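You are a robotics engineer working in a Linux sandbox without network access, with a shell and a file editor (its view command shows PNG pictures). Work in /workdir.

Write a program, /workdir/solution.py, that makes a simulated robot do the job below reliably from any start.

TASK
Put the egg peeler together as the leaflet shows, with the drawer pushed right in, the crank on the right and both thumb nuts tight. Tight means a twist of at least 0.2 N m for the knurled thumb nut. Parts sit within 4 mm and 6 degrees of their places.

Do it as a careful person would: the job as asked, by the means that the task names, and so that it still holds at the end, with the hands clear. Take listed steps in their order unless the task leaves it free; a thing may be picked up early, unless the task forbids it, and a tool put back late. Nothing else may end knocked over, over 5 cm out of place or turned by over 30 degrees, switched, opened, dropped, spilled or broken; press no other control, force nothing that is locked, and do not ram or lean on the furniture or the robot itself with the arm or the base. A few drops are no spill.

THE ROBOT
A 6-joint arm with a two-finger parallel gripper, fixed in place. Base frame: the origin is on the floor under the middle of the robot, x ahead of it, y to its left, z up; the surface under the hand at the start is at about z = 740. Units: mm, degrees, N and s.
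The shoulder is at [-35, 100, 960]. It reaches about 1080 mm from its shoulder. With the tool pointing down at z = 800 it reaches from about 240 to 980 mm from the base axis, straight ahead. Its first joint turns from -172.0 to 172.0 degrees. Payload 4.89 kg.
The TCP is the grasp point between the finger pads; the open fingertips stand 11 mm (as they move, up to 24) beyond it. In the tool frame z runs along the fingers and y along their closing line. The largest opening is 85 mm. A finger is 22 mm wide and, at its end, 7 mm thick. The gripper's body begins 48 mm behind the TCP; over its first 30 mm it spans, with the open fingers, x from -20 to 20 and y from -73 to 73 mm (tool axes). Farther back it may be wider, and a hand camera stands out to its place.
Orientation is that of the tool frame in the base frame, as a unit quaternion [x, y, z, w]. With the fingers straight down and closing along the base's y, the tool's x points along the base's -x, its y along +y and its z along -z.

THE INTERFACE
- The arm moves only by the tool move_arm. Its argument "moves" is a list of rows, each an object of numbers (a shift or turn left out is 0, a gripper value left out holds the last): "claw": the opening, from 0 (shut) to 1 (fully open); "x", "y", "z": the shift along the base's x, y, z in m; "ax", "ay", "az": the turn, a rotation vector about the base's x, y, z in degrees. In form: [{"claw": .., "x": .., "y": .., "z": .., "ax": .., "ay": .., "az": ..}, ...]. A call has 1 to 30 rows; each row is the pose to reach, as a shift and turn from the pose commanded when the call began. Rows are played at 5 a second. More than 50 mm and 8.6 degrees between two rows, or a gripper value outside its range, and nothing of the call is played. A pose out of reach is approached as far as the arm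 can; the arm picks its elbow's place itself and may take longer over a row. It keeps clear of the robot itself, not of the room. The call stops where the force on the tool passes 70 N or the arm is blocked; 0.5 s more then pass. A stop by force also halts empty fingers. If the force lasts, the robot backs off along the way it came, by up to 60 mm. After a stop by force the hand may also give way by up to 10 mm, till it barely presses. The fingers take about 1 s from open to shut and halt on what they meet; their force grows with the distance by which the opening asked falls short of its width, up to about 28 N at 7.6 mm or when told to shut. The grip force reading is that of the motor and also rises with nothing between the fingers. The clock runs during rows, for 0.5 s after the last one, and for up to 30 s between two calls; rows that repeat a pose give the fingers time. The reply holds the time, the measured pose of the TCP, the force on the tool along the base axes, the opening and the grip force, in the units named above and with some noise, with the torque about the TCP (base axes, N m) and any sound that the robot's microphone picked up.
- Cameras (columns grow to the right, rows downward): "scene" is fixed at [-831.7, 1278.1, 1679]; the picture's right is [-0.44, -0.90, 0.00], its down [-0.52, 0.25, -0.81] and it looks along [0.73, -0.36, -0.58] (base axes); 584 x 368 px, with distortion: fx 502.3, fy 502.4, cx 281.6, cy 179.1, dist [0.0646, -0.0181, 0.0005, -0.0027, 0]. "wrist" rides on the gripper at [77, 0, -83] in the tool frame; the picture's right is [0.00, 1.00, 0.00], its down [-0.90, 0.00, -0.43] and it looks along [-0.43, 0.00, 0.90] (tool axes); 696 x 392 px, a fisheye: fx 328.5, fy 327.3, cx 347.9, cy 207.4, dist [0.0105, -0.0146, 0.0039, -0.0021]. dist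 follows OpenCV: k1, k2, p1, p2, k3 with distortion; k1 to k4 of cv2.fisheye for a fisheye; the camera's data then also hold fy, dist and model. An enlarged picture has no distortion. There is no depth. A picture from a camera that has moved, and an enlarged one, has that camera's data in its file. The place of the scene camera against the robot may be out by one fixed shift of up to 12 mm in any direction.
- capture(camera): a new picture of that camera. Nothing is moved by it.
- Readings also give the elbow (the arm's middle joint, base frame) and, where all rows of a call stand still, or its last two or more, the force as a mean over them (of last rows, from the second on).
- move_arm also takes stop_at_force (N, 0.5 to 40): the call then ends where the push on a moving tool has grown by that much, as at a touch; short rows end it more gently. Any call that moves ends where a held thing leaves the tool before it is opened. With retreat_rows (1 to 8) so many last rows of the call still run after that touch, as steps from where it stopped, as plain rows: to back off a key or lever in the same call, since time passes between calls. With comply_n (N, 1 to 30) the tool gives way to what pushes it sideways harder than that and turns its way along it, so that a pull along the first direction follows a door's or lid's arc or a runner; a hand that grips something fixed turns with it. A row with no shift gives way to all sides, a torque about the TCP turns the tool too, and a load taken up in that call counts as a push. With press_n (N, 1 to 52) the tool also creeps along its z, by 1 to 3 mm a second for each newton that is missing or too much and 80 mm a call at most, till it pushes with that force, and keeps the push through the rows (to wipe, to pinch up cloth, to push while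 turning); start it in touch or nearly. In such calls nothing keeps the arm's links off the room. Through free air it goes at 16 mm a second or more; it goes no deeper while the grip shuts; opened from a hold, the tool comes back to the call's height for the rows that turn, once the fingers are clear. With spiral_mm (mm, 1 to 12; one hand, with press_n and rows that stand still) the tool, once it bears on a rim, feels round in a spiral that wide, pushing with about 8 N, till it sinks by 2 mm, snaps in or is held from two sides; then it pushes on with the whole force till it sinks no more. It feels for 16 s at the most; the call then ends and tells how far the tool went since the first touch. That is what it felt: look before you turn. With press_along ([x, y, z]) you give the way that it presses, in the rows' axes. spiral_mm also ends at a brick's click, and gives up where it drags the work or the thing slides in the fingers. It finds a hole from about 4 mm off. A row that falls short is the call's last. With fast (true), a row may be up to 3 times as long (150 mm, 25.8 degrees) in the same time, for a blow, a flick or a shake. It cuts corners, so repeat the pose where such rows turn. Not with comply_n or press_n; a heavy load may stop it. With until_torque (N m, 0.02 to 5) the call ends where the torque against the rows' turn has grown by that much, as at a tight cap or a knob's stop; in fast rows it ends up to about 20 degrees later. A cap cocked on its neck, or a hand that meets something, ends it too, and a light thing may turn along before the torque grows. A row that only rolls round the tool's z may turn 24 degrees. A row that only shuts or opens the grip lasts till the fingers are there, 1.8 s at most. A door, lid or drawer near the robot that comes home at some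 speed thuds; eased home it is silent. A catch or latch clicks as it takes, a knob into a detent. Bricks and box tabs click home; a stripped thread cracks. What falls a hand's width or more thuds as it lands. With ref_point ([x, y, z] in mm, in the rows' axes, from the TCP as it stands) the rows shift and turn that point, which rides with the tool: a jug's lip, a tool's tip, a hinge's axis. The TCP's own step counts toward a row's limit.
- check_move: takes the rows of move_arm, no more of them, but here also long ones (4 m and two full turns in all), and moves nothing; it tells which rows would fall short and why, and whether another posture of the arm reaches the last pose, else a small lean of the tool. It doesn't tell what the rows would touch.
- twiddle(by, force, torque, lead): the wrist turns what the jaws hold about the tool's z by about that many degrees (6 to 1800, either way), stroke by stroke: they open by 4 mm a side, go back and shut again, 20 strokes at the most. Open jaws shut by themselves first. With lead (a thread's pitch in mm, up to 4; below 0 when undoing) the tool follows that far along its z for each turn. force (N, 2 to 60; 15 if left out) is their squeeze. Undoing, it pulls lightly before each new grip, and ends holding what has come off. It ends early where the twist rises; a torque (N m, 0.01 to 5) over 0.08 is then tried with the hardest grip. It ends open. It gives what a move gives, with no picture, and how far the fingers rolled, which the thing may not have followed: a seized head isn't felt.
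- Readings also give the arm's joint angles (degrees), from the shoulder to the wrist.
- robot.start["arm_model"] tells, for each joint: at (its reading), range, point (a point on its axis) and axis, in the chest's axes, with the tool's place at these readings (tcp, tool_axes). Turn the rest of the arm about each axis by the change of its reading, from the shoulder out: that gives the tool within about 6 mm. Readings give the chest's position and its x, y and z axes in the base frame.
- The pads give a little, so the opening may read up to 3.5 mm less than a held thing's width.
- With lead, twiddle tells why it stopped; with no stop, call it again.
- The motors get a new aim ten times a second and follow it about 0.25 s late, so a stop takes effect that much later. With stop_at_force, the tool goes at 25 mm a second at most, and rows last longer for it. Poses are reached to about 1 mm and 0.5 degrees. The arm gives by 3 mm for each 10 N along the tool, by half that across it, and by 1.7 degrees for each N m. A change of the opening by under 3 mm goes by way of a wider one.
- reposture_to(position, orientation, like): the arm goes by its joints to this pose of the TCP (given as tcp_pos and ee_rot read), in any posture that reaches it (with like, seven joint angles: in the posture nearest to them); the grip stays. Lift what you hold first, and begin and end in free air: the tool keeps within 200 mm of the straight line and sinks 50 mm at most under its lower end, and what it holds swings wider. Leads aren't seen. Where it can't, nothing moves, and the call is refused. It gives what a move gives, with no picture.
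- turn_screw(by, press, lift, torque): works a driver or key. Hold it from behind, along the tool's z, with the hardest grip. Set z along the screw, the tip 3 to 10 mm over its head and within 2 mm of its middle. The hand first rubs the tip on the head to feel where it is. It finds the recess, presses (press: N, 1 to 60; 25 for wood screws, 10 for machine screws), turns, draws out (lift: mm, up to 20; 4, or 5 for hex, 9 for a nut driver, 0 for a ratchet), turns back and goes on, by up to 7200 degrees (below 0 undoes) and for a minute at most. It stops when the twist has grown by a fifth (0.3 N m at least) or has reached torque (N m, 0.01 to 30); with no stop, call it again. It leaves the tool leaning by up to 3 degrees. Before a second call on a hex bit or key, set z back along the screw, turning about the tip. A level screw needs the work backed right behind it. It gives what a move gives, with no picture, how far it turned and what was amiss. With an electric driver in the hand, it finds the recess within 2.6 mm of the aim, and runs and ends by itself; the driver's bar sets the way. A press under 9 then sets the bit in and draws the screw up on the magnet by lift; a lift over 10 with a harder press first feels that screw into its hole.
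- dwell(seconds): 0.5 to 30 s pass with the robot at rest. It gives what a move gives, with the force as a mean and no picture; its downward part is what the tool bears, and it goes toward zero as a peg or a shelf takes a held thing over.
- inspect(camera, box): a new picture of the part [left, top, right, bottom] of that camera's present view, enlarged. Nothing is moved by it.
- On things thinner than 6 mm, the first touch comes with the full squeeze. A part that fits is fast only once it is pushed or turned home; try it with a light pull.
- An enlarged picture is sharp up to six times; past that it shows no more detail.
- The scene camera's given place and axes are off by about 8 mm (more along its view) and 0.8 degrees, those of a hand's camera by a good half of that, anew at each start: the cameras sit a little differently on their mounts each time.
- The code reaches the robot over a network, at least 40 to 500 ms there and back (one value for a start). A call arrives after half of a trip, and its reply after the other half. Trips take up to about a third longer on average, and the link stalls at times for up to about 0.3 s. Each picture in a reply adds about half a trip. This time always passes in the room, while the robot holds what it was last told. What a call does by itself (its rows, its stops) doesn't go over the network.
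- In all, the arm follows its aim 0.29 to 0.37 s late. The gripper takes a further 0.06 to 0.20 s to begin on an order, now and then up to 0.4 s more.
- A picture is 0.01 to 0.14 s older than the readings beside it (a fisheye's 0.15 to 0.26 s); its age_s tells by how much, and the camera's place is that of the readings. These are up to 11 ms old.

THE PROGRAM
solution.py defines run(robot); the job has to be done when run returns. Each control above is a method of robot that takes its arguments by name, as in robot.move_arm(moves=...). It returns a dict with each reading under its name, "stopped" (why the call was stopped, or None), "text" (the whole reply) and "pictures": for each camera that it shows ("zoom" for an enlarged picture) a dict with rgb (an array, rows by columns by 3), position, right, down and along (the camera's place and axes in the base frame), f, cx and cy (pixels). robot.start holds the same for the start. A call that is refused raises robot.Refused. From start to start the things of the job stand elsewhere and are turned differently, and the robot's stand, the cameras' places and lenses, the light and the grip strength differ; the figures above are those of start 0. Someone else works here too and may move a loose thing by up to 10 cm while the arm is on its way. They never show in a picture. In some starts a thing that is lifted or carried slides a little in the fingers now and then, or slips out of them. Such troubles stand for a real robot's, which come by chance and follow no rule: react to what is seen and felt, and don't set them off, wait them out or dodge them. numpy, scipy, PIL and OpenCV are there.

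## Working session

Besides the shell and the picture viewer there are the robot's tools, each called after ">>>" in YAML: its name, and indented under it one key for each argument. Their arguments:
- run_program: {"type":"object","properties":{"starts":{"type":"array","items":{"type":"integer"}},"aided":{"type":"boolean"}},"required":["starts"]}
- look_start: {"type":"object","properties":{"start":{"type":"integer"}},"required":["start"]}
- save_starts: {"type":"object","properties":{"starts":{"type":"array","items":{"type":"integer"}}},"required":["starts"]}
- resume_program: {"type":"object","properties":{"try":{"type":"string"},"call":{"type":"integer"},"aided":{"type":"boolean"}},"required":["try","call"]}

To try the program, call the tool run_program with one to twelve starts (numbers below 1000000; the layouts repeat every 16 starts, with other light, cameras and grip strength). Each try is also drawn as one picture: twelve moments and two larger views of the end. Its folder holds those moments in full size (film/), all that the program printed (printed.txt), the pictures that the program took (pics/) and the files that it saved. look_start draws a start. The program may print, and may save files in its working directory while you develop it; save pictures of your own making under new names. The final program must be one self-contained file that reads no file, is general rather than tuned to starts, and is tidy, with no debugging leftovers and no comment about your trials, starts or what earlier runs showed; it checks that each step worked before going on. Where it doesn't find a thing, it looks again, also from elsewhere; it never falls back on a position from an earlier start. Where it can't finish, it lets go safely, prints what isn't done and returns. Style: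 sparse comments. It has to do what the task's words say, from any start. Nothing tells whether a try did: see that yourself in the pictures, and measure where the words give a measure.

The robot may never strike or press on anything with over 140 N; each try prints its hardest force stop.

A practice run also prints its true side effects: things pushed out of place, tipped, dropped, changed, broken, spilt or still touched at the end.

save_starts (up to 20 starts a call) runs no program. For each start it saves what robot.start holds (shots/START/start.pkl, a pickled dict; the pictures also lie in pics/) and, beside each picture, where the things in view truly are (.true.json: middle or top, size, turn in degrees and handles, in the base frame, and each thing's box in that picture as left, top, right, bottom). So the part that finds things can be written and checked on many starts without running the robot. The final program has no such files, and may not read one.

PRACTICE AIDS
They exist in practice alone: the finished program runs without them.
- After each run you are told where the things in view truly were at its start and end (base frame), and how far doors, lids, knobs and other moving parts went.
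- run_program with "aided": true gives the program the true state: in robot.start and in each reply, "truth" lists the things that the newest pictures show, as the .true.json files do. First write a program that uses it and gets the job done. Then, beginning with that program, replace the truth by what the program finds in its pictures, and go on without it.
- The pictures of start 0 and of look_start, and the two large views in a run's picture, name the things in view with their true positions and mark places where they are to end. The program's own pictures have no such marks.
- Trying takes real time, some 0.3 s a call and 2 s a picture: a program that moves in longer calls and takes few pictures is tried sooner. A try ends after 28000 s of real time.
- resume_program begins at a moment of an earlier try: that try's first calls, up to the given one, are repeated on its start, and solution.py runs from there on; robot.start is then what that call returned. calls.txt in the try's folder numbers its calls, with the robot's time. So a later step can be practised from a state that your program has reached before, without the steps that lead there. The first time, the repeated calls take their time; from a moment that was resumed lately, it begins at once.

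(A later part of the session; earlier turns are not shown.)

```bash
cd /workdir; ls; wc -l src/*.py x/devlog.py; cat mk.sh; ls runs | tail -30
```

```text
__pycache__
cal.pkl
dev.py
dim2.py
dim3.py
dimfit.py
e1.py
e2.py
e3.py
e4.py
ed.py
frame6.npy
geo.py
he6.npy
lay.py
lg.py
m.py
mfit.py
mk.sh
mount6.npy
pics
runs
shots
solution.py
src
src_all.py
start0
t1.py
t10.py
t2.py
t3.py
t4.py
t5.py
t6.py
t7.py
t8.py
t9.py
v
x
xlib.py
   95 src/a_base.py
  224 src/b_shapes.py
  169 src/c_vision.py
  271 src/d_find.py
  192 src/e_arm.py
  183 src/f_bench.py
  111 src/g_grips.py
  112 src/h_plan.py
  180 src/i_hand.py
  240 src/j_job.py
   60 x/devlog.py
 1837 total
cd /workdir; cat src/[a-z]_*.py x/devlog.py > solution.py; python -m py_compile solution.py
010_start45
010_start46
010_start47
011_start21
012_start22
012_start30
013_start21
013_start22
013_start25
013_start28
013_start29
013_start30
014_start53
014_start54
014_start57
014_start60
014_start61
014_start62
015_start64
015_start65
015_start66
015_start67
015_start68
015_start70
015_start71
015_start72
015_start73
015_start74
015_start75
015_start79
```

```bash
cd /workdir; cat src/i_hand.py
```

```text
# ---------------------------------------------------------------- picking, carrying and seating

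PLAY_IN_HAND = {SPIRAL: (2, 2, 2, 4, 2, 3), PIPE: (0.5, 0.2, 0.7, 0.4, 1, 2), DRAWER: (2, 0.3, 1.5, 1, 2, 0.3),
                FUNNEL: (0.7, 0.2, 1, 0.3, 1, 0), NUT: (0.7, 0.1, 0.3, 0, 1, 0), ROLLER: (2, 0.1, 2, 0, 3, 0.1)}


def deviation(shape, T, P):
    """How far the shape at T is from P, at its worst point; turns about its own axis do not count."""
    axis = {ROLLER: [1, 0, 0], SPIRAL: [1, 0, 0], NUT: [0, 0, 1], FUNNEL: [0, 0, 1]}.get(shape, [1, 1, 1])
    return norm(apply(T, shape.points * axis) - apply(P, shape.points * axis)).max()


class Hand:
    def __init__(self, bench):
        self.bench, self.arm, self.held = bench, bench.arm, None

    def pinches(self, width):
        return max(width - 4.5, 1.5) < self.arm.gap < width + 3.5

    @property
    def hang(self):
        """How far the fingers or what they hold reach under the tool."""
        if not self.held:
            return 24.0
        return max(24.0, -footprint(self.held.part.shape, pose(z=-self.arm.T[2, 3]) @ self.arm.T @ self.held.T)[:, 2].min())

    def cruise(self):
        """The tool's level at which what it holds passes over everything."""
        return self.bench.top + 22 + self.hang

    def spot(self, part):
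        """Measures the part in a close picture."""
        (shape, T), others = part, self.bench.things(part)
        view, turns = self.arm.look(footprint(shape, T, 15)), bool(KINDS[shape].period)
        guess = scan(shape, T, [view], (8, 8, 0, 0, 0, 4 * turns), (1, 1, 1, 1, 1, 0.5), others)
        fit = refine(shape, guess, [view], (3, 3, 0, 3 * (shape is SPIRAL), 0, 2 * turns), others)
        note('spot', shape.name, fit, untwist(inv(T) @ fit.T), view=view, draw=[(shape, fit.T)])  #dev
        if fit.support < (0.35 if shape is SPIRAL else 0.55):
            raise Trouble(f'the {shape.name} is not where it was')
        part.T = fit.T

    def pick(self, transfer):
        arm, part, grip = self.arm, transfer.part, transfer.grip
        symmetry = inv(part.T) @ transfer.source
        hover = arm.within_reach(transfer.source @ grip.T @ pose(z=-100))
        arm.travel(hover, self.cruise(), gap=grip.width + PICK_PLAY, rest=2)
        self.spot(part)
        part.T = part.T @ symmetry
        goal = part.T @ grip.T
        arm.go(goal @ pose(z=-65), rest=0)
        stopped = arm.move(goal, step=5, stop_at_force=5)
        note('descend', stopped, untwist(inv(goal) @ arm.T), arm.force)  #dev
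        if stopped:
            if (inv(goal) @ arm.T)[2, 3] < -3:
                raise Trouble(f'the fingers met something above the {part.shape.name}')
            arm.go(arm.aim @ pose(z=-1.5))
        arm.grip(0)
        note('grip', arm.gap, grip.width, arm.reading['finger_force'], arm.force)  #dev
        if not self.pinches(grip.width):
            raise Trouble(f'the fingers missed the {part.shape.name}')
        self.held = Held(part, grip)
        self.held.pinch = twist(untwist(inv(arm.T) @ goal) * [1, 0, 1, 0, 1, 0]) @ self.held.pinch
        self.bench.loose.remove(part)
        top = raised(arm.aim, 30)
        if arm.move(top, step=5, stop_at_force=14, rest=3) and arm.move(top, step=2, stop_at_force=14, rest=3):
            raise Trouble(f'the {part.shape.name} does not come up')
        note('lifted', arm.gap, arm.force, arm.torque)  #dev

    def let_go(self):
        arm, width = self.arm, self.held.grip.width
        self.held = None
        arm.grip(width + RELEASE_PLAY)
        arm.go(arm.within_reach(arm.aim @ pose(z=-70)), step=20)

    def measure_held(self, view):
        """Updates how the part lies in the fingers, where it may have slid."""
        held = self.held
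        shape = held.part.shape
        if not self.pinches(held.grip.width):
            raise Trouble(f'the {shape.name} is not in the fingers')
        play = PLAY_IN_HAND.get(shape, (1, 0.1, 0.4, 0.2, 1, 0.1))
        start = view.hand @ held.pinch
        fit = refine(held, start, [view], play)
        slid = scan(held, start, [view], (10, 0, 12, 0, 14, 0), (1, 1, 1, 1, 1, 1))
        other = refine(held, slid, [view], np.maximum(play, [2, 0, 3, 0, 2, 0]))
        note('held', shape.name, fit, untwist(inv(start) @ fit.T), other, untwist(inv(start) @ other.T), view=view, draw=[(held, fit.T)])  #dev
        if other.support * other.count > (fit.support + 0.1) * max(fit.count, other.count):
            fit = other
        if fit.support > 0.3:
            held.pinch = inv(view.hand) @ fit.T

    def present(self, seat, height):
        """Carries the part over its seat and measures both it and the frame."""
        arm, bench, held = self.arm, self.bench, self.held
        for _ in range(3):
            hover = bench.F @ pose(-0.4 * seat[0, 3], 0, height) @ seat @ inv(held.T)
            arm.travel(arm.within_reach(hover), self.cruise(), rest=2)
            view = arm.look(whole=held.part.shape is not DRAWER)
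            self.measure_held(view)
            others = [*bench.built()[1:], (held.part.shape, view.hand @ held.T)]
            fit = refine(FRAME, bench.F, [view], (2, 2, 0, 0, 0, 0.5), others)
            note('frame', fit, untwist(inv(bench.F) @ fit.T), view=view, draw=[(FRAME, fit.T)], others=others)  #dev
            shift = norm(untwist(inv(bench.F) @ fit.T)[[0, 1, 5]] * [1, 1, 2])
            if fit.count < 60 or fit.support > 0.5 and shift < 1.2:
                return
            if not bench.follow_frame(bench.F, self.hang):
                break
        raise Trouble('the frame is not where it was')

    def lower(self, P, entry, tip=(0, 0, 0), tolerance=0.15):
        """Lowers the part to P, circling lightly where it bears; its tip meets its guides entry mm above P.

        Returns whether it went in.
        """
        arm, held = self.arm, self.held
        target, point = apply(P, tip), apply(held.T, tip)
        clear = max(entry, self.bench.top - target[2]) + 14
        arm.square_up(raised(P @ inv(held.T), clear), tolerance)
        seated, weight, moment = arm.aim.copy(), arm.force, arm.torque
        seated[:3, 3] = target - arm.T[:3, :3] @ point

        def offset():
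            return apply(arm.T, point) - target

        def sink(level, step, force):
            stopped = arm.move(pose(*centre, level) @ seated, step=step, stop_at_force=force, rest=3)
            note('sunk', bool(stopped), offset(), untwist(inv(P) @ arm.T @ held.T)[3:], arm.force - weight, (arm.torque - moment) @ arm.T[:3, :3])  #dev
            return stopped or (arm.force - weight)[2] > 2 or abs((arm.torque - moment) @ arm.T[:3, 1]) > 0.09

        centre, radii = np.zeros(2), [1.3, 2.0, 2.7, 1.6, 2.3, 3.0]
        arm.go(raised(seated, clear), rest=0)
        blocked, deep = sink(entry + 4, 5, 4), 0
        while offset()[2] > 1.5 and deep < 3:
            inside = offset()[2] < entry - 5
            if blocked:
                if not radii:
                    break
                radius, level, deep = radii.pop(0), offset()[2] - 1.2, deep + inside
                circle = [pose(*radius * direction(a)[:2], level) @ seated for a in np.linspace(0, 360, int(5.5 * radius) + 1)]
                caught = arm.move(*circle, pose(z=level) @ seated, stop_at_force=7, rest=0)
                centre = offset()[:2] if caught else np.zeros(2)
                note('circled', radius, bool(caught), offset())  #dev
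            depth = 3 if blocked and not inside else 14 if inside else 7
            blocked = sink(max(offset()[2] - depth, -1.5), 2.5 if inside else 1, 6 if inside else 3)
        if offset()[2] < max(entry - 5, 1.5):
            return True
        arm.move(raised(arm.aim, clear - offset()[2]), step=5, stop_at_force=14)
        return False

    def set_down(self, P):
        """Puts the held part on the table or back on its rest."""
        arm, part = self.arm, self.held.part
        arm.travel(arm.within_reach(raised(P @ inv(self.held.T), self.bench.top - P[2, 3] + 30)), self.cruise(), rest=2)
        self.measure_held(arm.look(whole=True))
        if not self.lower(P, 16 if part.shape in (PIPE, GUARD, FUNNEL) else 10, tolerance=1.0):
            raise Trouble(f'the {part.shape.name} cannot be set down')
        part.T = P
        self.bench.loose.append(part)
        self.let_go()

    def confirm(self, shape, seat):
        """Checks in pictures from two sides that the part sits in the frame, and books it there."""
        arm, bench = self.arm, self.bench
        P, others = bench.F @ seat, bench.built()
        arm.go(arm.within_reach(raised(arm.aim, 40)), rest=2)
        views = [arm.look(footprint(shape, P, 12))]
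        centre = apply(P, shape.points.mean(0))
        yaws = [tool_angles(arm.aim)[0] + turn for turn in ((70, -70) if shape is not DRAWER else (40, -40))]
        T = arm.viewpoint(centre, 230, min(yaws, key=lambda yaw: abs(wrap(yaw - arm.outward(centre)))), 10, self.cruise() + 45)
        if T is not None:
            arm.travel(T, T[2, 3], gap=MAX_GAP, rest=2)
            views.append(arm.look(footprint(shape, P, 12)))
        guesses = [P @ pose(roll=roll) for roll in range(-30, 31, 6)] if shape is SPIRAL else [P]
        guess = max(guesses, key=lambda T: refine(shape, T, views, (1, 0.5, 0.5, 2, 0, 0), others, (1.0,)).support)
        fit = refine(shape, guess, views, (3, 3, 3, 2, 2, 2), others, (3, 2, 1.2, 0.7, 0.4, 0.3))
        note('confirm', shape.name, fit, untwist(inv(P) @ fit.T), deviation(shape, fit.T, P), view=views[0], draw=[(shape, fit.T)], others=others)  #dev
        note('  second', view=views[-1], draw=[(shape, fit.T)], others=others)  #dev
        return fit.support > (0.3 if shape is SPIRAL else 0.5) and deviation(shape, fit.T, P) < 4
```

```bash
cd /workdir; cat src/j_job.py
```

```text
# ---------------------------------------------------------------- the leaflet's steps

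BAR_TOP, NUT_LOOSE, FUNNEL_SEAT = WALL_TOP + 16, STUD_TOP - 8.8, WALL_TOP + 73.5
DRAWER_HOME, TIGHT = pose(0, 0.2, FLOOR), 0.3


class Job:
    def __init__(self, robot):
        self.arm = Arm(robot)
        self.bench = Bench(self.arm)
        self.hand = Hand(self.bench)

    def put_aside(self, part, frames, limit=12.0):
        """Moves a part to a free place; returns whether there is one."""
        transfer = Transfer(self.bench, part, self.bench.free_places(part, frames), 40)
        note('aside', part.shape.name, transfer.cost)  #dev
        if transfer.cost > limit:
            return False
        self.hand.pick(transfer)
        self.hand.set_down(transfer.target)
        return True

    def turn_frame(self, path):
        """Turns the frame along the start of the path, with the open fingers astride a panel like a spanner."""
        arm, bench, sense = self.arm, self.bench, path[0][0]
        frames = [bench.F] + [F for _, F in itertools.takewhile(lambda step: step[0] == sense, path[:10])]
        points, options = bench.obstacles(FRAME), []
        for side, yaw in itertools.product((-1, 1), (90, -90)):
            slack, tight = (tool((0, side * 63, 90), yaw - sense * angle) for angle in (30, 14))
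            first, room, count = arm.unwound(frames[0] @ slack)[3], 25.0, 0
            for F in frames:
                poses = F @ slack, F @ tight, raised(F @ slack, 60)
                room = min(room, clearance(F @ slack, MAX_GAP, points, bench.table))
                if room < 2 or not all(arm.reaches(T) and abs(arm.unwound(T)[3] - first) < 150 for T in poses):
                    break
                count += 1
                options.append((count + 0.1 * room + 0.5 * (side * yaw > 0), count, slack, tight))
        options = [option for option in options if option[1] > 1]
        if not options:
            raise Trouble('the frame cannot be turned')
        _, count, slack, tight = max(options, key=lambda option: option[0])
        note('turn', sense, count - 1, len(path), tool_angles(slack), slack[:3, 3])  #dev
        arm.travel(raised(bench.F @ slack, 60), self.hand.cruise(), gap=MAX_GAP)
        if arm.move(bench.F @ slack, step=5, stop_at_force=6):
            raise Trouble('the fingers met the frame')
        arm.go(*(F @ tight for F in frames[:count]), step=8, turn=2.5)
        end = frames[count - 1]
        arm.go(end @ slack, turn=4)
        arm.go(raised(end @ slack, 60), step=15)
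        if not bench.follow_frame(end):
            raise Trouble('the frame is not where it was turned to')

    def make_room(self):
        for _ in range(16):
            plan = FramePlan(self.bench)
            note('plan', plan.cost, [int(s) for s, _ in plan.path], [p.shape.name for p in plan.aside])  #dev
            if plan.aside and not plan.aside[0].stubborn:
                if not self.put_aside(plan.aside[0], [self.bench.F, *(F for _, F in plan.path)]):
                    plan.aside[0].stubborn = 30.0
            elif plan.path:
                self.turn_frame(plan.path)
            else:
                return

    def take(self, shape, seats, lift, grips=None):
        """Picks up the handiest part of that shape; seats are (pose in the frame, cost). Returns the seat."""
        bench = self.bench
        if not bench.of(shape):
            raise Trouble(f'no {shape.name} is to be seen')
        targets = [(bench.F @ seat, cost) for seat, cost in seats]
        transfer = min((Transfer(bench, part, targets, lift, grips) for part in bench.of(shape)), key=lambda t: t.cost)
        if transfer.cost > 4 and shape in MOVING_COST and self.put_aside(transfer.part, [bench.F], min(transfer.cost - 2.5, 12)):
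            transfer = Transfer(bench, transfer.part, targets, lift, grips)
        if transfer.cost == np.inf:
            raise Trouble(f'the {shape.name} is out of reach')
        note('take', shape.name, transfer.cost, tool_angles(transfer.source @ transfer.grip.T), tool_angles(transfer.target @ transfer.grip.T))  #dev
        self.hand.pick(transfer)
        return inv(bench.F) @ transfer.target

    def insert(self, seat, entry, tip=(0, 0, 0), tolerance=0.15):
        for _ in range(3):
            self.hand.present(seat, entry + 70)
            if self.hand.lower(self.bench.F @ seat, entry, tip, tolerance):
                return
        raise Trouble(f'the {self.hand.held.part.shape.name} does not go in')

    def book(self, shape, seat):
        if not self.hand.confirm(shape, seat):
            raise Trouble(f'the {shape.name} does not sit in its place')
        self.bench.fitted.append((shape, seat))
        self.bench.missing.remove(shape)

    def put(self, seat, entry, tip=(0, 0, 0), tolerance=0.15, home=None):
        shape = self.hand.held.part.shape
        self.insert(seat, entry, tip, tolerance)
        self.hand.let_go()
        self.book(shape, seat if home is None else home)

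    def drawer(self):
        self.make_room()
        arm, bench, hand = self.arm, self.bench, self.hand
        seat = self.take(DRAWER, [(pose(0, -130, FLOOR + 3), 0)], 60)

        def at(y, z):
            return bench.F @ pose(0, y, FLOOR + z) @ inv(hand.held.T)
        points, gap = bench.obstacles(), hand.held.grip.width + RELEASE_PLAY
        for height in (3.3, 4.5, 2.2):
            hand.present(seat, 110)
            y = next((y for y in range(-40, -90, -2) if clearance(at(y, 0), gap, points, 0) > 4), -62)
            arm.go(arm.within_reach(at(-134, 110)), at(-134, 60), rest=0)
            stopped = arm.move(at(-134, height), step=5, stop_at_force=5) or arm.move(at(y, height), step=4, stop_at_force=5)
            note('drawer in', y, bool(stopped), untwist(inv(bench.F) @ arm.T @ hand.held.T), arm.force)  #dev
            if (inv(bench.F) @ arm.T @ hand.held.T)[1, 3] > y - 12:
                break
            arm.go(raised(at(-134, 0), arm.aim[2, 3] - at(0, 0)[2, 3]), step=10)
        else:
            raise Trouble('the shell drawer does not go in')
        arm.move(raised(arm.aim, -height - 1), step=1, stop_at_force=2)
        hand.held = None
        arm.grip(gap)
        arm.move(raised(arm.aim, 30), step=10, stop_at_force=6)
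        arm.go(bench.F @ pose(0, -25) @ inv(bench.F) @ raised(arm.aim, 20))
        self.push_drawer(y - 12)

    def push_drawer(self, y):
        arm = self.arm

        def pusher(y, z=0):
            return self.bench.F @ tool((0, y - 92, 8 + z), 90, 10) @ pose(z=-tip_length(0))
        arm.travel(pusher(y - 12, 60), self.hand.cruise(), gap=0)
        if arm.move(pusher(y - 12), step=5, stop_at_force=5):
            raise Trouble('the fingers met something before the drawer')
        for force in (5, 7, 9):
            if (inv(pusher(0)) @ arm.T)[0, 3] > 6:
                arm.move(pusher(-5), step=4, stop_at_force=force + 1, rest=0)
            arm.move(pusher(4), step=0.8, stop_at_force=force)
            note('drawer pushed', untwist(inv(pusher(0)) @ arm.T), arm.force)  #dev
            if (inv(pusher(0)) @ arm.T)[0, 3] < 1.5:
                break
        arm.go(self.bench.F @ pose(0, -15) @ inv(self.bench.F) @ arm.aim, step=15)
        arm.go(arm.within_reach(self.bench.F @ pose(0, -15, 70) @ inv(self.bench.F) @ arm.aim), step=15)
        self.book(DRAWER, DRAWER_HOME)

    def roller(self, y):
        home = pose(0, y, ROLLER_SLOT + 3.8)
        seats = [(raised(home, dz) @ flip, 0.05 * dz) for dz in (0, 14, 17, 20, 23) for flip in FLIPS]
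        seat = self.take(ROLLER, seats, 70)
        self.put(seat, WALL_TOP + 3.8 - seat[2, 3], home=home)

    def spiral(self):
        seats = [(pose(0, SPIRAL_Y, SPIRAL_SLOT + 3.5, roll=roll), 0) for roll in range(-30, 211, 10)]
        self.put(self.take(SPIRAL, seats, 50), WALL_TOP - SPIRAL_SLOT, home=pose(0, SPIRAL_Y, SPIRAL_SLOT + 3.5, roll=90))

    def bar(self, x):
        seat = self.take(BAR, [(pose(x, 0, WALL_TOP, yaw), 0) for yaw in (90, -90)], 50)
        self.put(seat, STUD_TOP - WALL_TOP, apply(inv(seat), (x, -POST_Y, WALL_TOP)), 0.2)

    def nut(self, x):
        arm, bench, grip = self.arm, self.bench, GRIPS[NUT][0]
        seat = self.take(NUT, [(pose(x, -POST_Y, NUT_LOOSE) @ turn, 0) for turn in ALL_ROUND], 30, [grip])
        self.insert(seat, STUD_TOP - NUT_LOOSE, tolerance=1.0)
        self.hand.held = None
        arm.grip(grip.width + RELEASE_PLAY)
        level = NUT_LOOSE
        for _ in range(6):
            arm.go(bench.F @ pose(z=level - NUT_LOOSE) @ seat @ grip.T, gap=grip.width + RELEASE_PLAY, free=True)
            reply = arm.call('twiddle', by=1800, torque=TIGHT, lead=1.0, force=20)
            arm.lose_aim()
            note('twiddle', untwist(inv(bench.F @ seat) @ arm.T @ inv(grip.T))[:3], lean(arm.T), reply['text'].split('chest axes')[1][50:])  #dev
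            if reply['stopped']:
                break
            level = max(BAR_TOP, level - reply['fingers rolled'] / 400)
        arm.grip(grip.width + 2 * RELEASE_PLAY)
        arm.go(arm.within_reach(raised(arm.aim, 50)), step=20)
        if 'torque asked for' not in (reply['stopped'] or ''):
            raise Trouble(f'the thumb nut is not tight: {reply["stopped"]}')
        self.book(NUT, pose(x, -POST_Y, BAR_TOP))

    def guard(self):
        seat = self.take(GUARD, [(pose(0, GUARD_Y, GUARD_SEAT) @ flip, 0) for flip in FLIPS], 80)
        self.put(seat, WALL_TOP - GUARD_SEAT)

    def pipe(self):
        seat = self.take(PIPE, [(pose(z=WALL_TOP) @ flip, 0) for flip in FLIPS], 50)
        self.put(seat, BAR_TOP - WALL_TOP, tolerance=0.12)

    def funnel(self):
        seat = self.take(FUNNEL, [(pose(z=FUNNEL_SEAT) @ turn, 0) for turn in ALL_ROUND], 35)
        self.put(seat, WALL_TOP + 89 - FUNNEL_SEAT, tolerance=1.0)

    def withdraw(self):
        """Puts back what is held and takes the empty hand up."""
        arm, hand = self.arm, self.hand
        arm.lose_aim()
        if hand.held and hand.pinches(hand.held.grip.width):
            hand.set_down(hand.held.part.T)
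        elif hand.held is None and arm.reading['finger_force'] > 5 and arm.gap > 1.5:
            arm.grip(arm.gap + RELEASE_PLAY)
        hand.held = None
        arm.move(arm.within_reach(arm.aim @ pose(z=-70)), step=15, stop_at_force=15)

    def steps(self):
        return [('drawer', DRAWER, self.drawer, ()),
                ('front roller', ROLLER, self.roller, (-ROLLER_Y,)), ('back roller', ROLLER, self.roller, (ROLLER_Y,)),
                ('feed spiral', SPIRAL, self.spiral, ()),
                ('left bar', BAR, self.bar, (-POST_X,)), ('right bar', BAR, self.bar, (POST_X,)),
                ('left nut', NUT, self.nut, (-POST_X,)), ('right nut', NUT, self.nut, (POST_X,)),
                ('splash guard', GUARD, self.guard, ()), ('spray pipe', PIPE, self.pipe, ()),
                ('funnel', FUNNEL, self.funnel, ())]

    def persist(self, name, shape, step, arguments):
        for attempt in range(4):
            try:
                if attempt:
                    self.withdraw()
                if attempt or not self.bench.calibrated:
                    self.bench.survey({shape} if self.bench.calibrated else set(self.bench.missing))
                note('STEP', name)  #dev
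                step(*arguments)
                return True
            except Trouble as trouble:
                note('TROUBLE', trouble)  #dev
                print(f'{name}: {trouble}')
                if 'is to be seen' in str(trouble):  #dev
                    break  #dev
        return False


def run(robot):
    job = Job(robot)
    steps = job.steps()
    while steps and job.persist(*steps[0]):
        steps.pop(0)
    try:
        job.withdraw()
    except Trouble as trouble:
        print(trouble)
    print('Not done: ' + ', '.join(step[0] for step in steps) if steps else 'The egg peeler is put together.')
```

```bash
cd /workdir; cat src/a_base.py src/b_shapes.py
```

```text
"""Puts the egg peeler together in the leaflet's order, guided by the hand camera and by touch.

Lengths are in mm and angles in degrees. Poses are 4 x 4 matrices. The frame's own axes are
x to the right, y to the back and z up.
"""
import heapq
import itertools

import cv2
import numpy as np
from scipy import fft, ndimage
from scipy.spatial.transform import Rotation

X, Y, Z = np.eye(3)


class Trouble(Exception):
    """A step did not work."""


def pose(x=0.0, y=0.0, z=0.0, yaw=0.0, pitch=0.0, roll=0.0):
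    T = np.eye(4)
    T[:3, :3] = Rotation.from_euler('ZYX', [yaw, pitch, roll], degrees=True).as_matrix()
    T[:3, 3] = x, y, z
    return T


def twist(d):
    T = np.eye(4)
    T[:3, :3] = Rotation.from_rotvec(d[3:6], degrees=True).as_matrix()
    T[:3, 3] = d[:3]
    return T


def untwist(T):
    return np.r_[T[:3, 3], Rotation.from_matrix(T[:3, :3]).as_rotvec(degrees=True)]


def inv(T):
    return np.linalg.inv(T)


def apply(T, points):
    return np.asarray(points, float) @ T[:3, :3].T + T[:3, 3]


def raised(T, dz):
    return pose(z=dz) @ T


def norm(v):
    return np.linalg.norm(v, axis=-1)


def unit(v):
    return v / (norm(v)[..., None] + 1e-12)


def wrap(angle):
    return (angle + 180.0) % 360.0 - 180.0


def bearing(v):
    return float(np.degrees(np.arctan2(v[1], v[0])))


def heading(T):
    return bearing(T[:, 0])


def direction(angle):
    return np.array([np.cos(np.radians(angle)), np.sin(np.radians(angle)), 0.0])


def lean(T):
    return float(np.degrees(np.arccos(np.clip(abs(T[2, 2]), 0, 1))))


FINGERS_DOWN = np.diag([-1.0, 1.0, -1.0, 1.0])


def tool(point, yaw, pitch=0.0, roll=0.0):
    """Fingers down, the camera looking toward yaw; a pitch swings the fingertips that way."""
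    return pose(*point, yaw, -pitch, roll) @ FINGERS_DOWN


def tool_angles(T):
    yaw, pitch, roll = Rotation.from_matrix((T @ FINGERS_DOWN)[:3, :3]).as_euler('ZYX', degrees=True)
    return np.array([yaw, -pitch, roll])


def tip_length(gap):
    """How far the fingertips stand beyond the TCP at this opening."""
    return float(np.interp(gap, [0, 17, 34, 51, 68, 85], [23.9, 24.4, 23.3, 20.8, 17.2, 11.1]))


# ---------------------------------------------------------------- shapes

class Shape:
    """Edges that show in a picture, and the solids that hide them. Edges added while by_hue is set ignore shading."""

    def __init__(self, name, step=4.0):
        self.name, self.step, self.by_hue, self.hues = name, step, False, np.zeros(0, bool)
        self.points, self.tangents, self.radii = np.zeros((0, 3)), np.zeros((0, 3)), np.zeros(0)
        self.boxes, self.rods = [], []

    def curve(self, points, tangents, radius=0.0):
        self.points = np.vstack([self.points, points])
        self.tangents = np.vstack([self.tangents, unit(np.broadcast_to(tangents, np.shape(points)))])
        self.radii = np.r_[self.radii, np.full(len(points), radius)]
        self.hues = np.r_[self.hues, np.full(len(points), self.by_hue)]

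    def line(self, a, b, radius=0.0, step=None):
        a, b = np.array(a, float), np.array(b, float)
        n = max(1, int(round(norm(b - a) / (step or self.step))))
        self.curve(a + np.outer((np.arange(n) + 0.5) / n, b - a), b - a, radius)

    def path(self, corners, step=None):
        for a, b in zip(corners, corners[1:]):
            self.line(a, b, step=step)

    def ring(self, centre, radius, axes=(X, Y), span=(0, 360), tube=0.0, step=1.5):
        n = max(2, int(radius * np.radians(span[1] - span[0]) / step))
        t = np.radians(span[0] + (np.arange(n) + 0.5) / n * (span[1] - span[0]))[:, None]
        u, v = axes
        self.curve(centre + radius * (np.cos(t) * u + np.sin(t) * v), np.cos(t) * v - np.sin(t) * u, tube)

    def solid(self, x, y, z):
        self.boxes.append(np.sort(np.array([x, y, z], float), axis=1).T)

    def block(self, x, y, z, step=None):
        self.solid(x, y, z)
        for a, b in itertools.combinations(itertools.product(x, y, z), 2):
            if np.count_nonzero(np.subtract(a, b)) == 1:
                self.line(a, b, step=step)

    def rod(self, a, b, radius, step=None):
        self.rods.append((np.array(a, float), np.array(b, float), radius))
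        self.line(a, b, radius, step)

    def hides(self, points, eye, skin=0.35):
        ray = eye - points
        ray[np.abs(ray) < 1e-9] = 1e-9
        hidden = np.zeros(len(points), bool)
        for low, high in self.boxes:
            t0, t1 = (low + skin - points) / ray, (high - skin - points) / ray
            hidden |= np.minimum(t0, t1).max(1).clip(0) < np.maximum(t0, t1).min(1).clip(None, 1)
        for a, b, radius in self.rods:
            axis, length = unit(b - a), norm(b - a)
            h, dh = (points - a) @ axis, ray @ axis + 1e-9
            p, d = points - a - np.outer(h, axis), ray - np.outer(dh, axis)
            dd, pd = (d * d).sum(1) + 1e-9, (p * d).sum(1)
            root = np.sqrt((pd ** 2 - dd * ((p * p).sum(1) - (radius - skin) ** 2)).clip(0))
            t0, t1 = (skin - h) / dh, (length - skin - h) / dh
            first = np.maximum((-pd - root) / dd, np.minimum(t0, t1)).clip(0)
            hidden |= first < np.minimum((-pd + root) / dd, np.maximum(t0, t1)).clip(None, 1)
        return hidden

    def outline(self, eye):
        """The edge points seen from eye, with their tangents; a tube gives its two flanks."""
        tube = self.radii > 0
        centres, along, radius = self.points[tube], self.tangents[tube], self.radii[tube, None]
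        toward = eye - centres
        toward -= along * (toward * along).sum(1, keepdims=True)
        sine = (radius / (norm(toward)[:, None] + 1e-9)).clip(0, 1)
        near = centres + radius * sine * unit(toward)
        side = radius * np.sqrt(1 - sine ** 2) * np.cross(along, unit(toward))
        points = np.vstack([self.points[~tube], near + side, near - side])
        tangents = np.vstack([self.tangents[~tube], along, along])
        seen = ~self.hides(points, eye) & (np.abs((tangents * unit(eye - points)).sum(1)) < 0.96)
        return points[seen], tangents[seen], np.r_[self.hues[~tube], self.hues[tube], self.hues[tube]][seen]


WALL_TOP, WALL_IN, WALL_OUT, HALF_DEPTH, FLOOR = 125.0, 103.0, 120.9, 64.9, 8.0
FRONT_TOP, BACK_TOP, PANEL_IN, OPENING_TOP = 98.0, 100.0, 61.2, 48.3
POST_X, POST_Y, STUD_TOP, PIN_TOP = 112.0, 55.0, 155.0, 145.0
ROLLER_Y, ROLLER_SLOT, SPIRAL_Y, SPIRAL_SLOT, SLOT_HALF = 16.5, 81.4, 39.0, 108.2, 4.6
GUARD_Y, GUARD_SEAT, CRANK = -40.0, 96.4, 45.0


def frame_shape():
    s = Shape('frame', step=5.0)
    profile, teeth, start = [(-HALF_DEPTH, 0), (-HALF_DEPTH, WALL_TOP)], [], -HALF_DEPTH
    for y, bottom in ((-ROLLER_Y, ROLLER_SLOT), (ROLLER_Y, ROLLER_SLOT), (SPIRAL_Y, SPIRAL_SLOT)):
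        a, b = y - SLOT_HALF, y + SLOT_HALF
        profile += [(a - 2, WALL_TOP), (a, WALL_TOP - 3), (a, bottom), (b, bottom), (b, WALL_TOP - 3),
                    (b + 2, WALL_TOP)]
        teeth += [((start, a), WALL_TOP - 1), ((a - 1, b + 1), bottom)]
        start = b
    profile += [(HALF_DEPTH, WALL_TOP), (HALF_DEPTH, 0)]
    teeth.append(((start, HALF_DEPTH), WALL_TOP - 1))
    for side in (-1, 1):
        inner, outer, x = side * WALL_IN, side * WALL_OUT, side * POST_X
        s.path([(inner, y, z or BACK_TOP) for y, z in profile], step=3)
        s.path([(outer, y, z) for y, z in profile], step=3)
        for y, z in profile[1:-1]:
            if z != WALL_TOP - 3:
                s.line((inner, y, z), (outer, y, z), step=3)
        for span, top in teeth:
            s.solid((inner, outer), span, (0, top))
        for rib in (-1, 1):
            s.block((inner, side * 91), (GUARD_Y + rib * 2.6, GUARD_Y + rib * 5.4), (GUARD_SEAT - 3.4, WALL_TOP))
        s.rod((x, -POST_Y, WALL_TOP), (x, -POST_Y, STUD_TOP - 1), 2.9, 2)
        s.ring(np.array([x, -POST_Y, STUD_TOP]), 2.1)
        s.rod((x, POST_Y, WALL_TOP), (x, POST_Y, PIN_TOP - 4), 3.0, 2)
    for y, z in ((-HALF_DEPTH, OPENING_TOP), (-HALF_DEPTH, FRONT_TOP), (-PANEL_IN, FRONT_TOP),
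                 (PANEL_IN, BACK_TOP), (HALF_DEPTH, BACK_TOP)):
        s.line((-WALL_IN, y, z), (WALL_IN, y, z))
    span = (-WALL_IN, WALL_IN)
    s.solid(span, (-HALF_DEPTH, -PANEL_IN), (OPENING_TOP, FRONT_TOP))
    s.solid(span, (PANEL_IN, HALF_DEPTH), (0, BACK_TOP))
    s.solid(span, (-HALF_DEPTH, HALF_DEPTH), (0, FLOOR))
    return s


def drawer_shape():
    s, rim = Shape('shell drawer', step=5.0), 33.6
    for inset in (0.0, 2.5):
        for a, b in itertools.product((-1, 1), repeat=2):
            start = bearing((a, b)) - 45
            s.ring(np.array([92 * a, 53 * b, rim]), 8 - inset, span=(start, start + 90), step=3)
        for a in (-1, 1):
            s.line((-92, a * (61 - inset), rim), (92, a * (61 - inset), rim))
            s.line((a * (100 - inset), -53, rim), (a * (100 - inset), 53, rim))
    for a in (-1, 1):
        s.solid((-96, 96), (a * 58.5, a * 61), (0, rim))
        s.solid((a * 97.5, a * 100), (-57, 57), (0, rim))
    for z in (16, 26):
        for a, b in (((-18, -62), (-18, -80)), ((18, -62), (18, -80)), ((-17, -81), (17, -81))):
            s.line((*a, z), (*b, z), 2, 1.5)
    s.solid((-19.6, 19.6), (-82.6, -60), (14.4, 27.6))
    s.solid((-97, 97), (-58, 58), (0, 2.5))
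    return s


def roller_shape():
    s = Shape('rubber roller')
    for side in (-1, 1):
        s.rod((side * 98, 0, 0), (side * 118, 0, 0), 4.0, 2.5)
    s.by_hue = True
    s.rod((-98, 0, 0), (98, 0, 0), 15.0, 3)
    for side in (-1, 1):
        s.ring(side * 98 * X, 15.0, (Y, Z))
    return s


def spiral_shape():
    """The shaft lies along x with the crank at +x; the crank's arm points along -y."""
    s = Shape('feed spiral')
    s.rod((-118.5, 0, 0), (124.5, 0, 0), 3.5, 3)
    s.ring(-118.5 * X, 3.5, (Y, Z))
    x, rate, radius = np.arange(-91, 92, 1.5), 2 * np.pi / 37.2, 13.4
    t = x * rate + 1.62
    s.curve(np.c_[x, radius * np.cos(t), radius * np.sin(t)],
            np.c_[np.ones_like(x), -radius * rate * np.sin(t), radius * rate * np.cos(t)], 1.65)
    s.block((124.5, 128), (-51.5, 6.5), (-6.5, 6.5), 3)
    s.rod((138, -CRANK, 0), (164, -CRANK, 0), 8.7, 1.5)
    return s


def bar_shape():
    s = Shape('bearing bar', step=3.0)
    s.block((-65, 65), (-9, 9), (0, 16))
    for x, radius in ((-POST_Y, 3.6), (0, 4.4), (POST_Y, 3.6)):
        s.ring(np.array([x, 0, 16]), radius, step=1)
    return s


def nut_shape():
    s = Shape('thumb nut')
    s.rod((0, 0, 4), (0, 0, 14.5), 12.3, 1)
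    s.ring(14.7 * Z, 12.3)
    s.ring(14.7 * Z, 3.5, step=1)
    return s


def guard_shape():
    s = Shape('splash guard')
    s.block((-100, 100), (-1.8, 1.8), (0, 75), 4)
    return s


def pipe_shape():
    s = Shape('spray pipe')
    for side in (-1, 1):
        s.rod((side * POST_X, 0, 0), (side * POST_X, 0, 56), 3.85, 2.5)
        s.rod((side * 11, 0, 68.3), (side * 100, 0, 68.3), 3.85)
        s.ring(np.array([side * 99.7, 0, 56]), 12.3, (side * X, Z), (0, 90), 3.85)
    s.rod((0, 0, 63), (0, 0, 89), 9.6, 2)
    s.ring(89 * Z, 9.6)
    s.ring(89 * Z, 6.6, step=1)
    return s


def funnel_shape():
    s = Shape('water funnel')
    s.rod((0, 0, 33), (0, 0, 66), 26.3, 2)
    s.rod((0, 0, 0), (0, 0, 18), 5, 2)
    s.ring(66 * Z, 26.9, step=2.5)
    s.ring(66 * Z, 24.8, step=5)
    s.ring(33 * Z, 26.3, step=2.5)
    return s


def hand_shape(gap):
    s, tip = Shape('hand'), tip_length(gap)
    for side in (-1, 1):
        y = side * gap / 2
        s.solid((-12, 12), (y - side, y + side * 8), (tip - 40, tip + 1))
        s.solid((-9, 9), (y, y + side * 15), (tip - 50, tip - 5))
        s.solid((-16, 16), (y - side * 2, y + side * 30), (tip - 60, tip - 36))
        s.solid((-21, 21), (side * min(gap / 2, 14), side * 75), (-90, tip - 55))
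        s.solid((-21, 21), (0, side * 75), (-90, -46))
    return s


FRAME, DRAWER, ROLLER, SPIRAL = frame_shape(), drawer_shape(), roller_shape(), spiral_shape()
BAR, NUT, GUARD, PIPE, FUNNEL = bar_shape(), nut_shape(), guard_shape(), pipe_shape(), funnel_shape()
```

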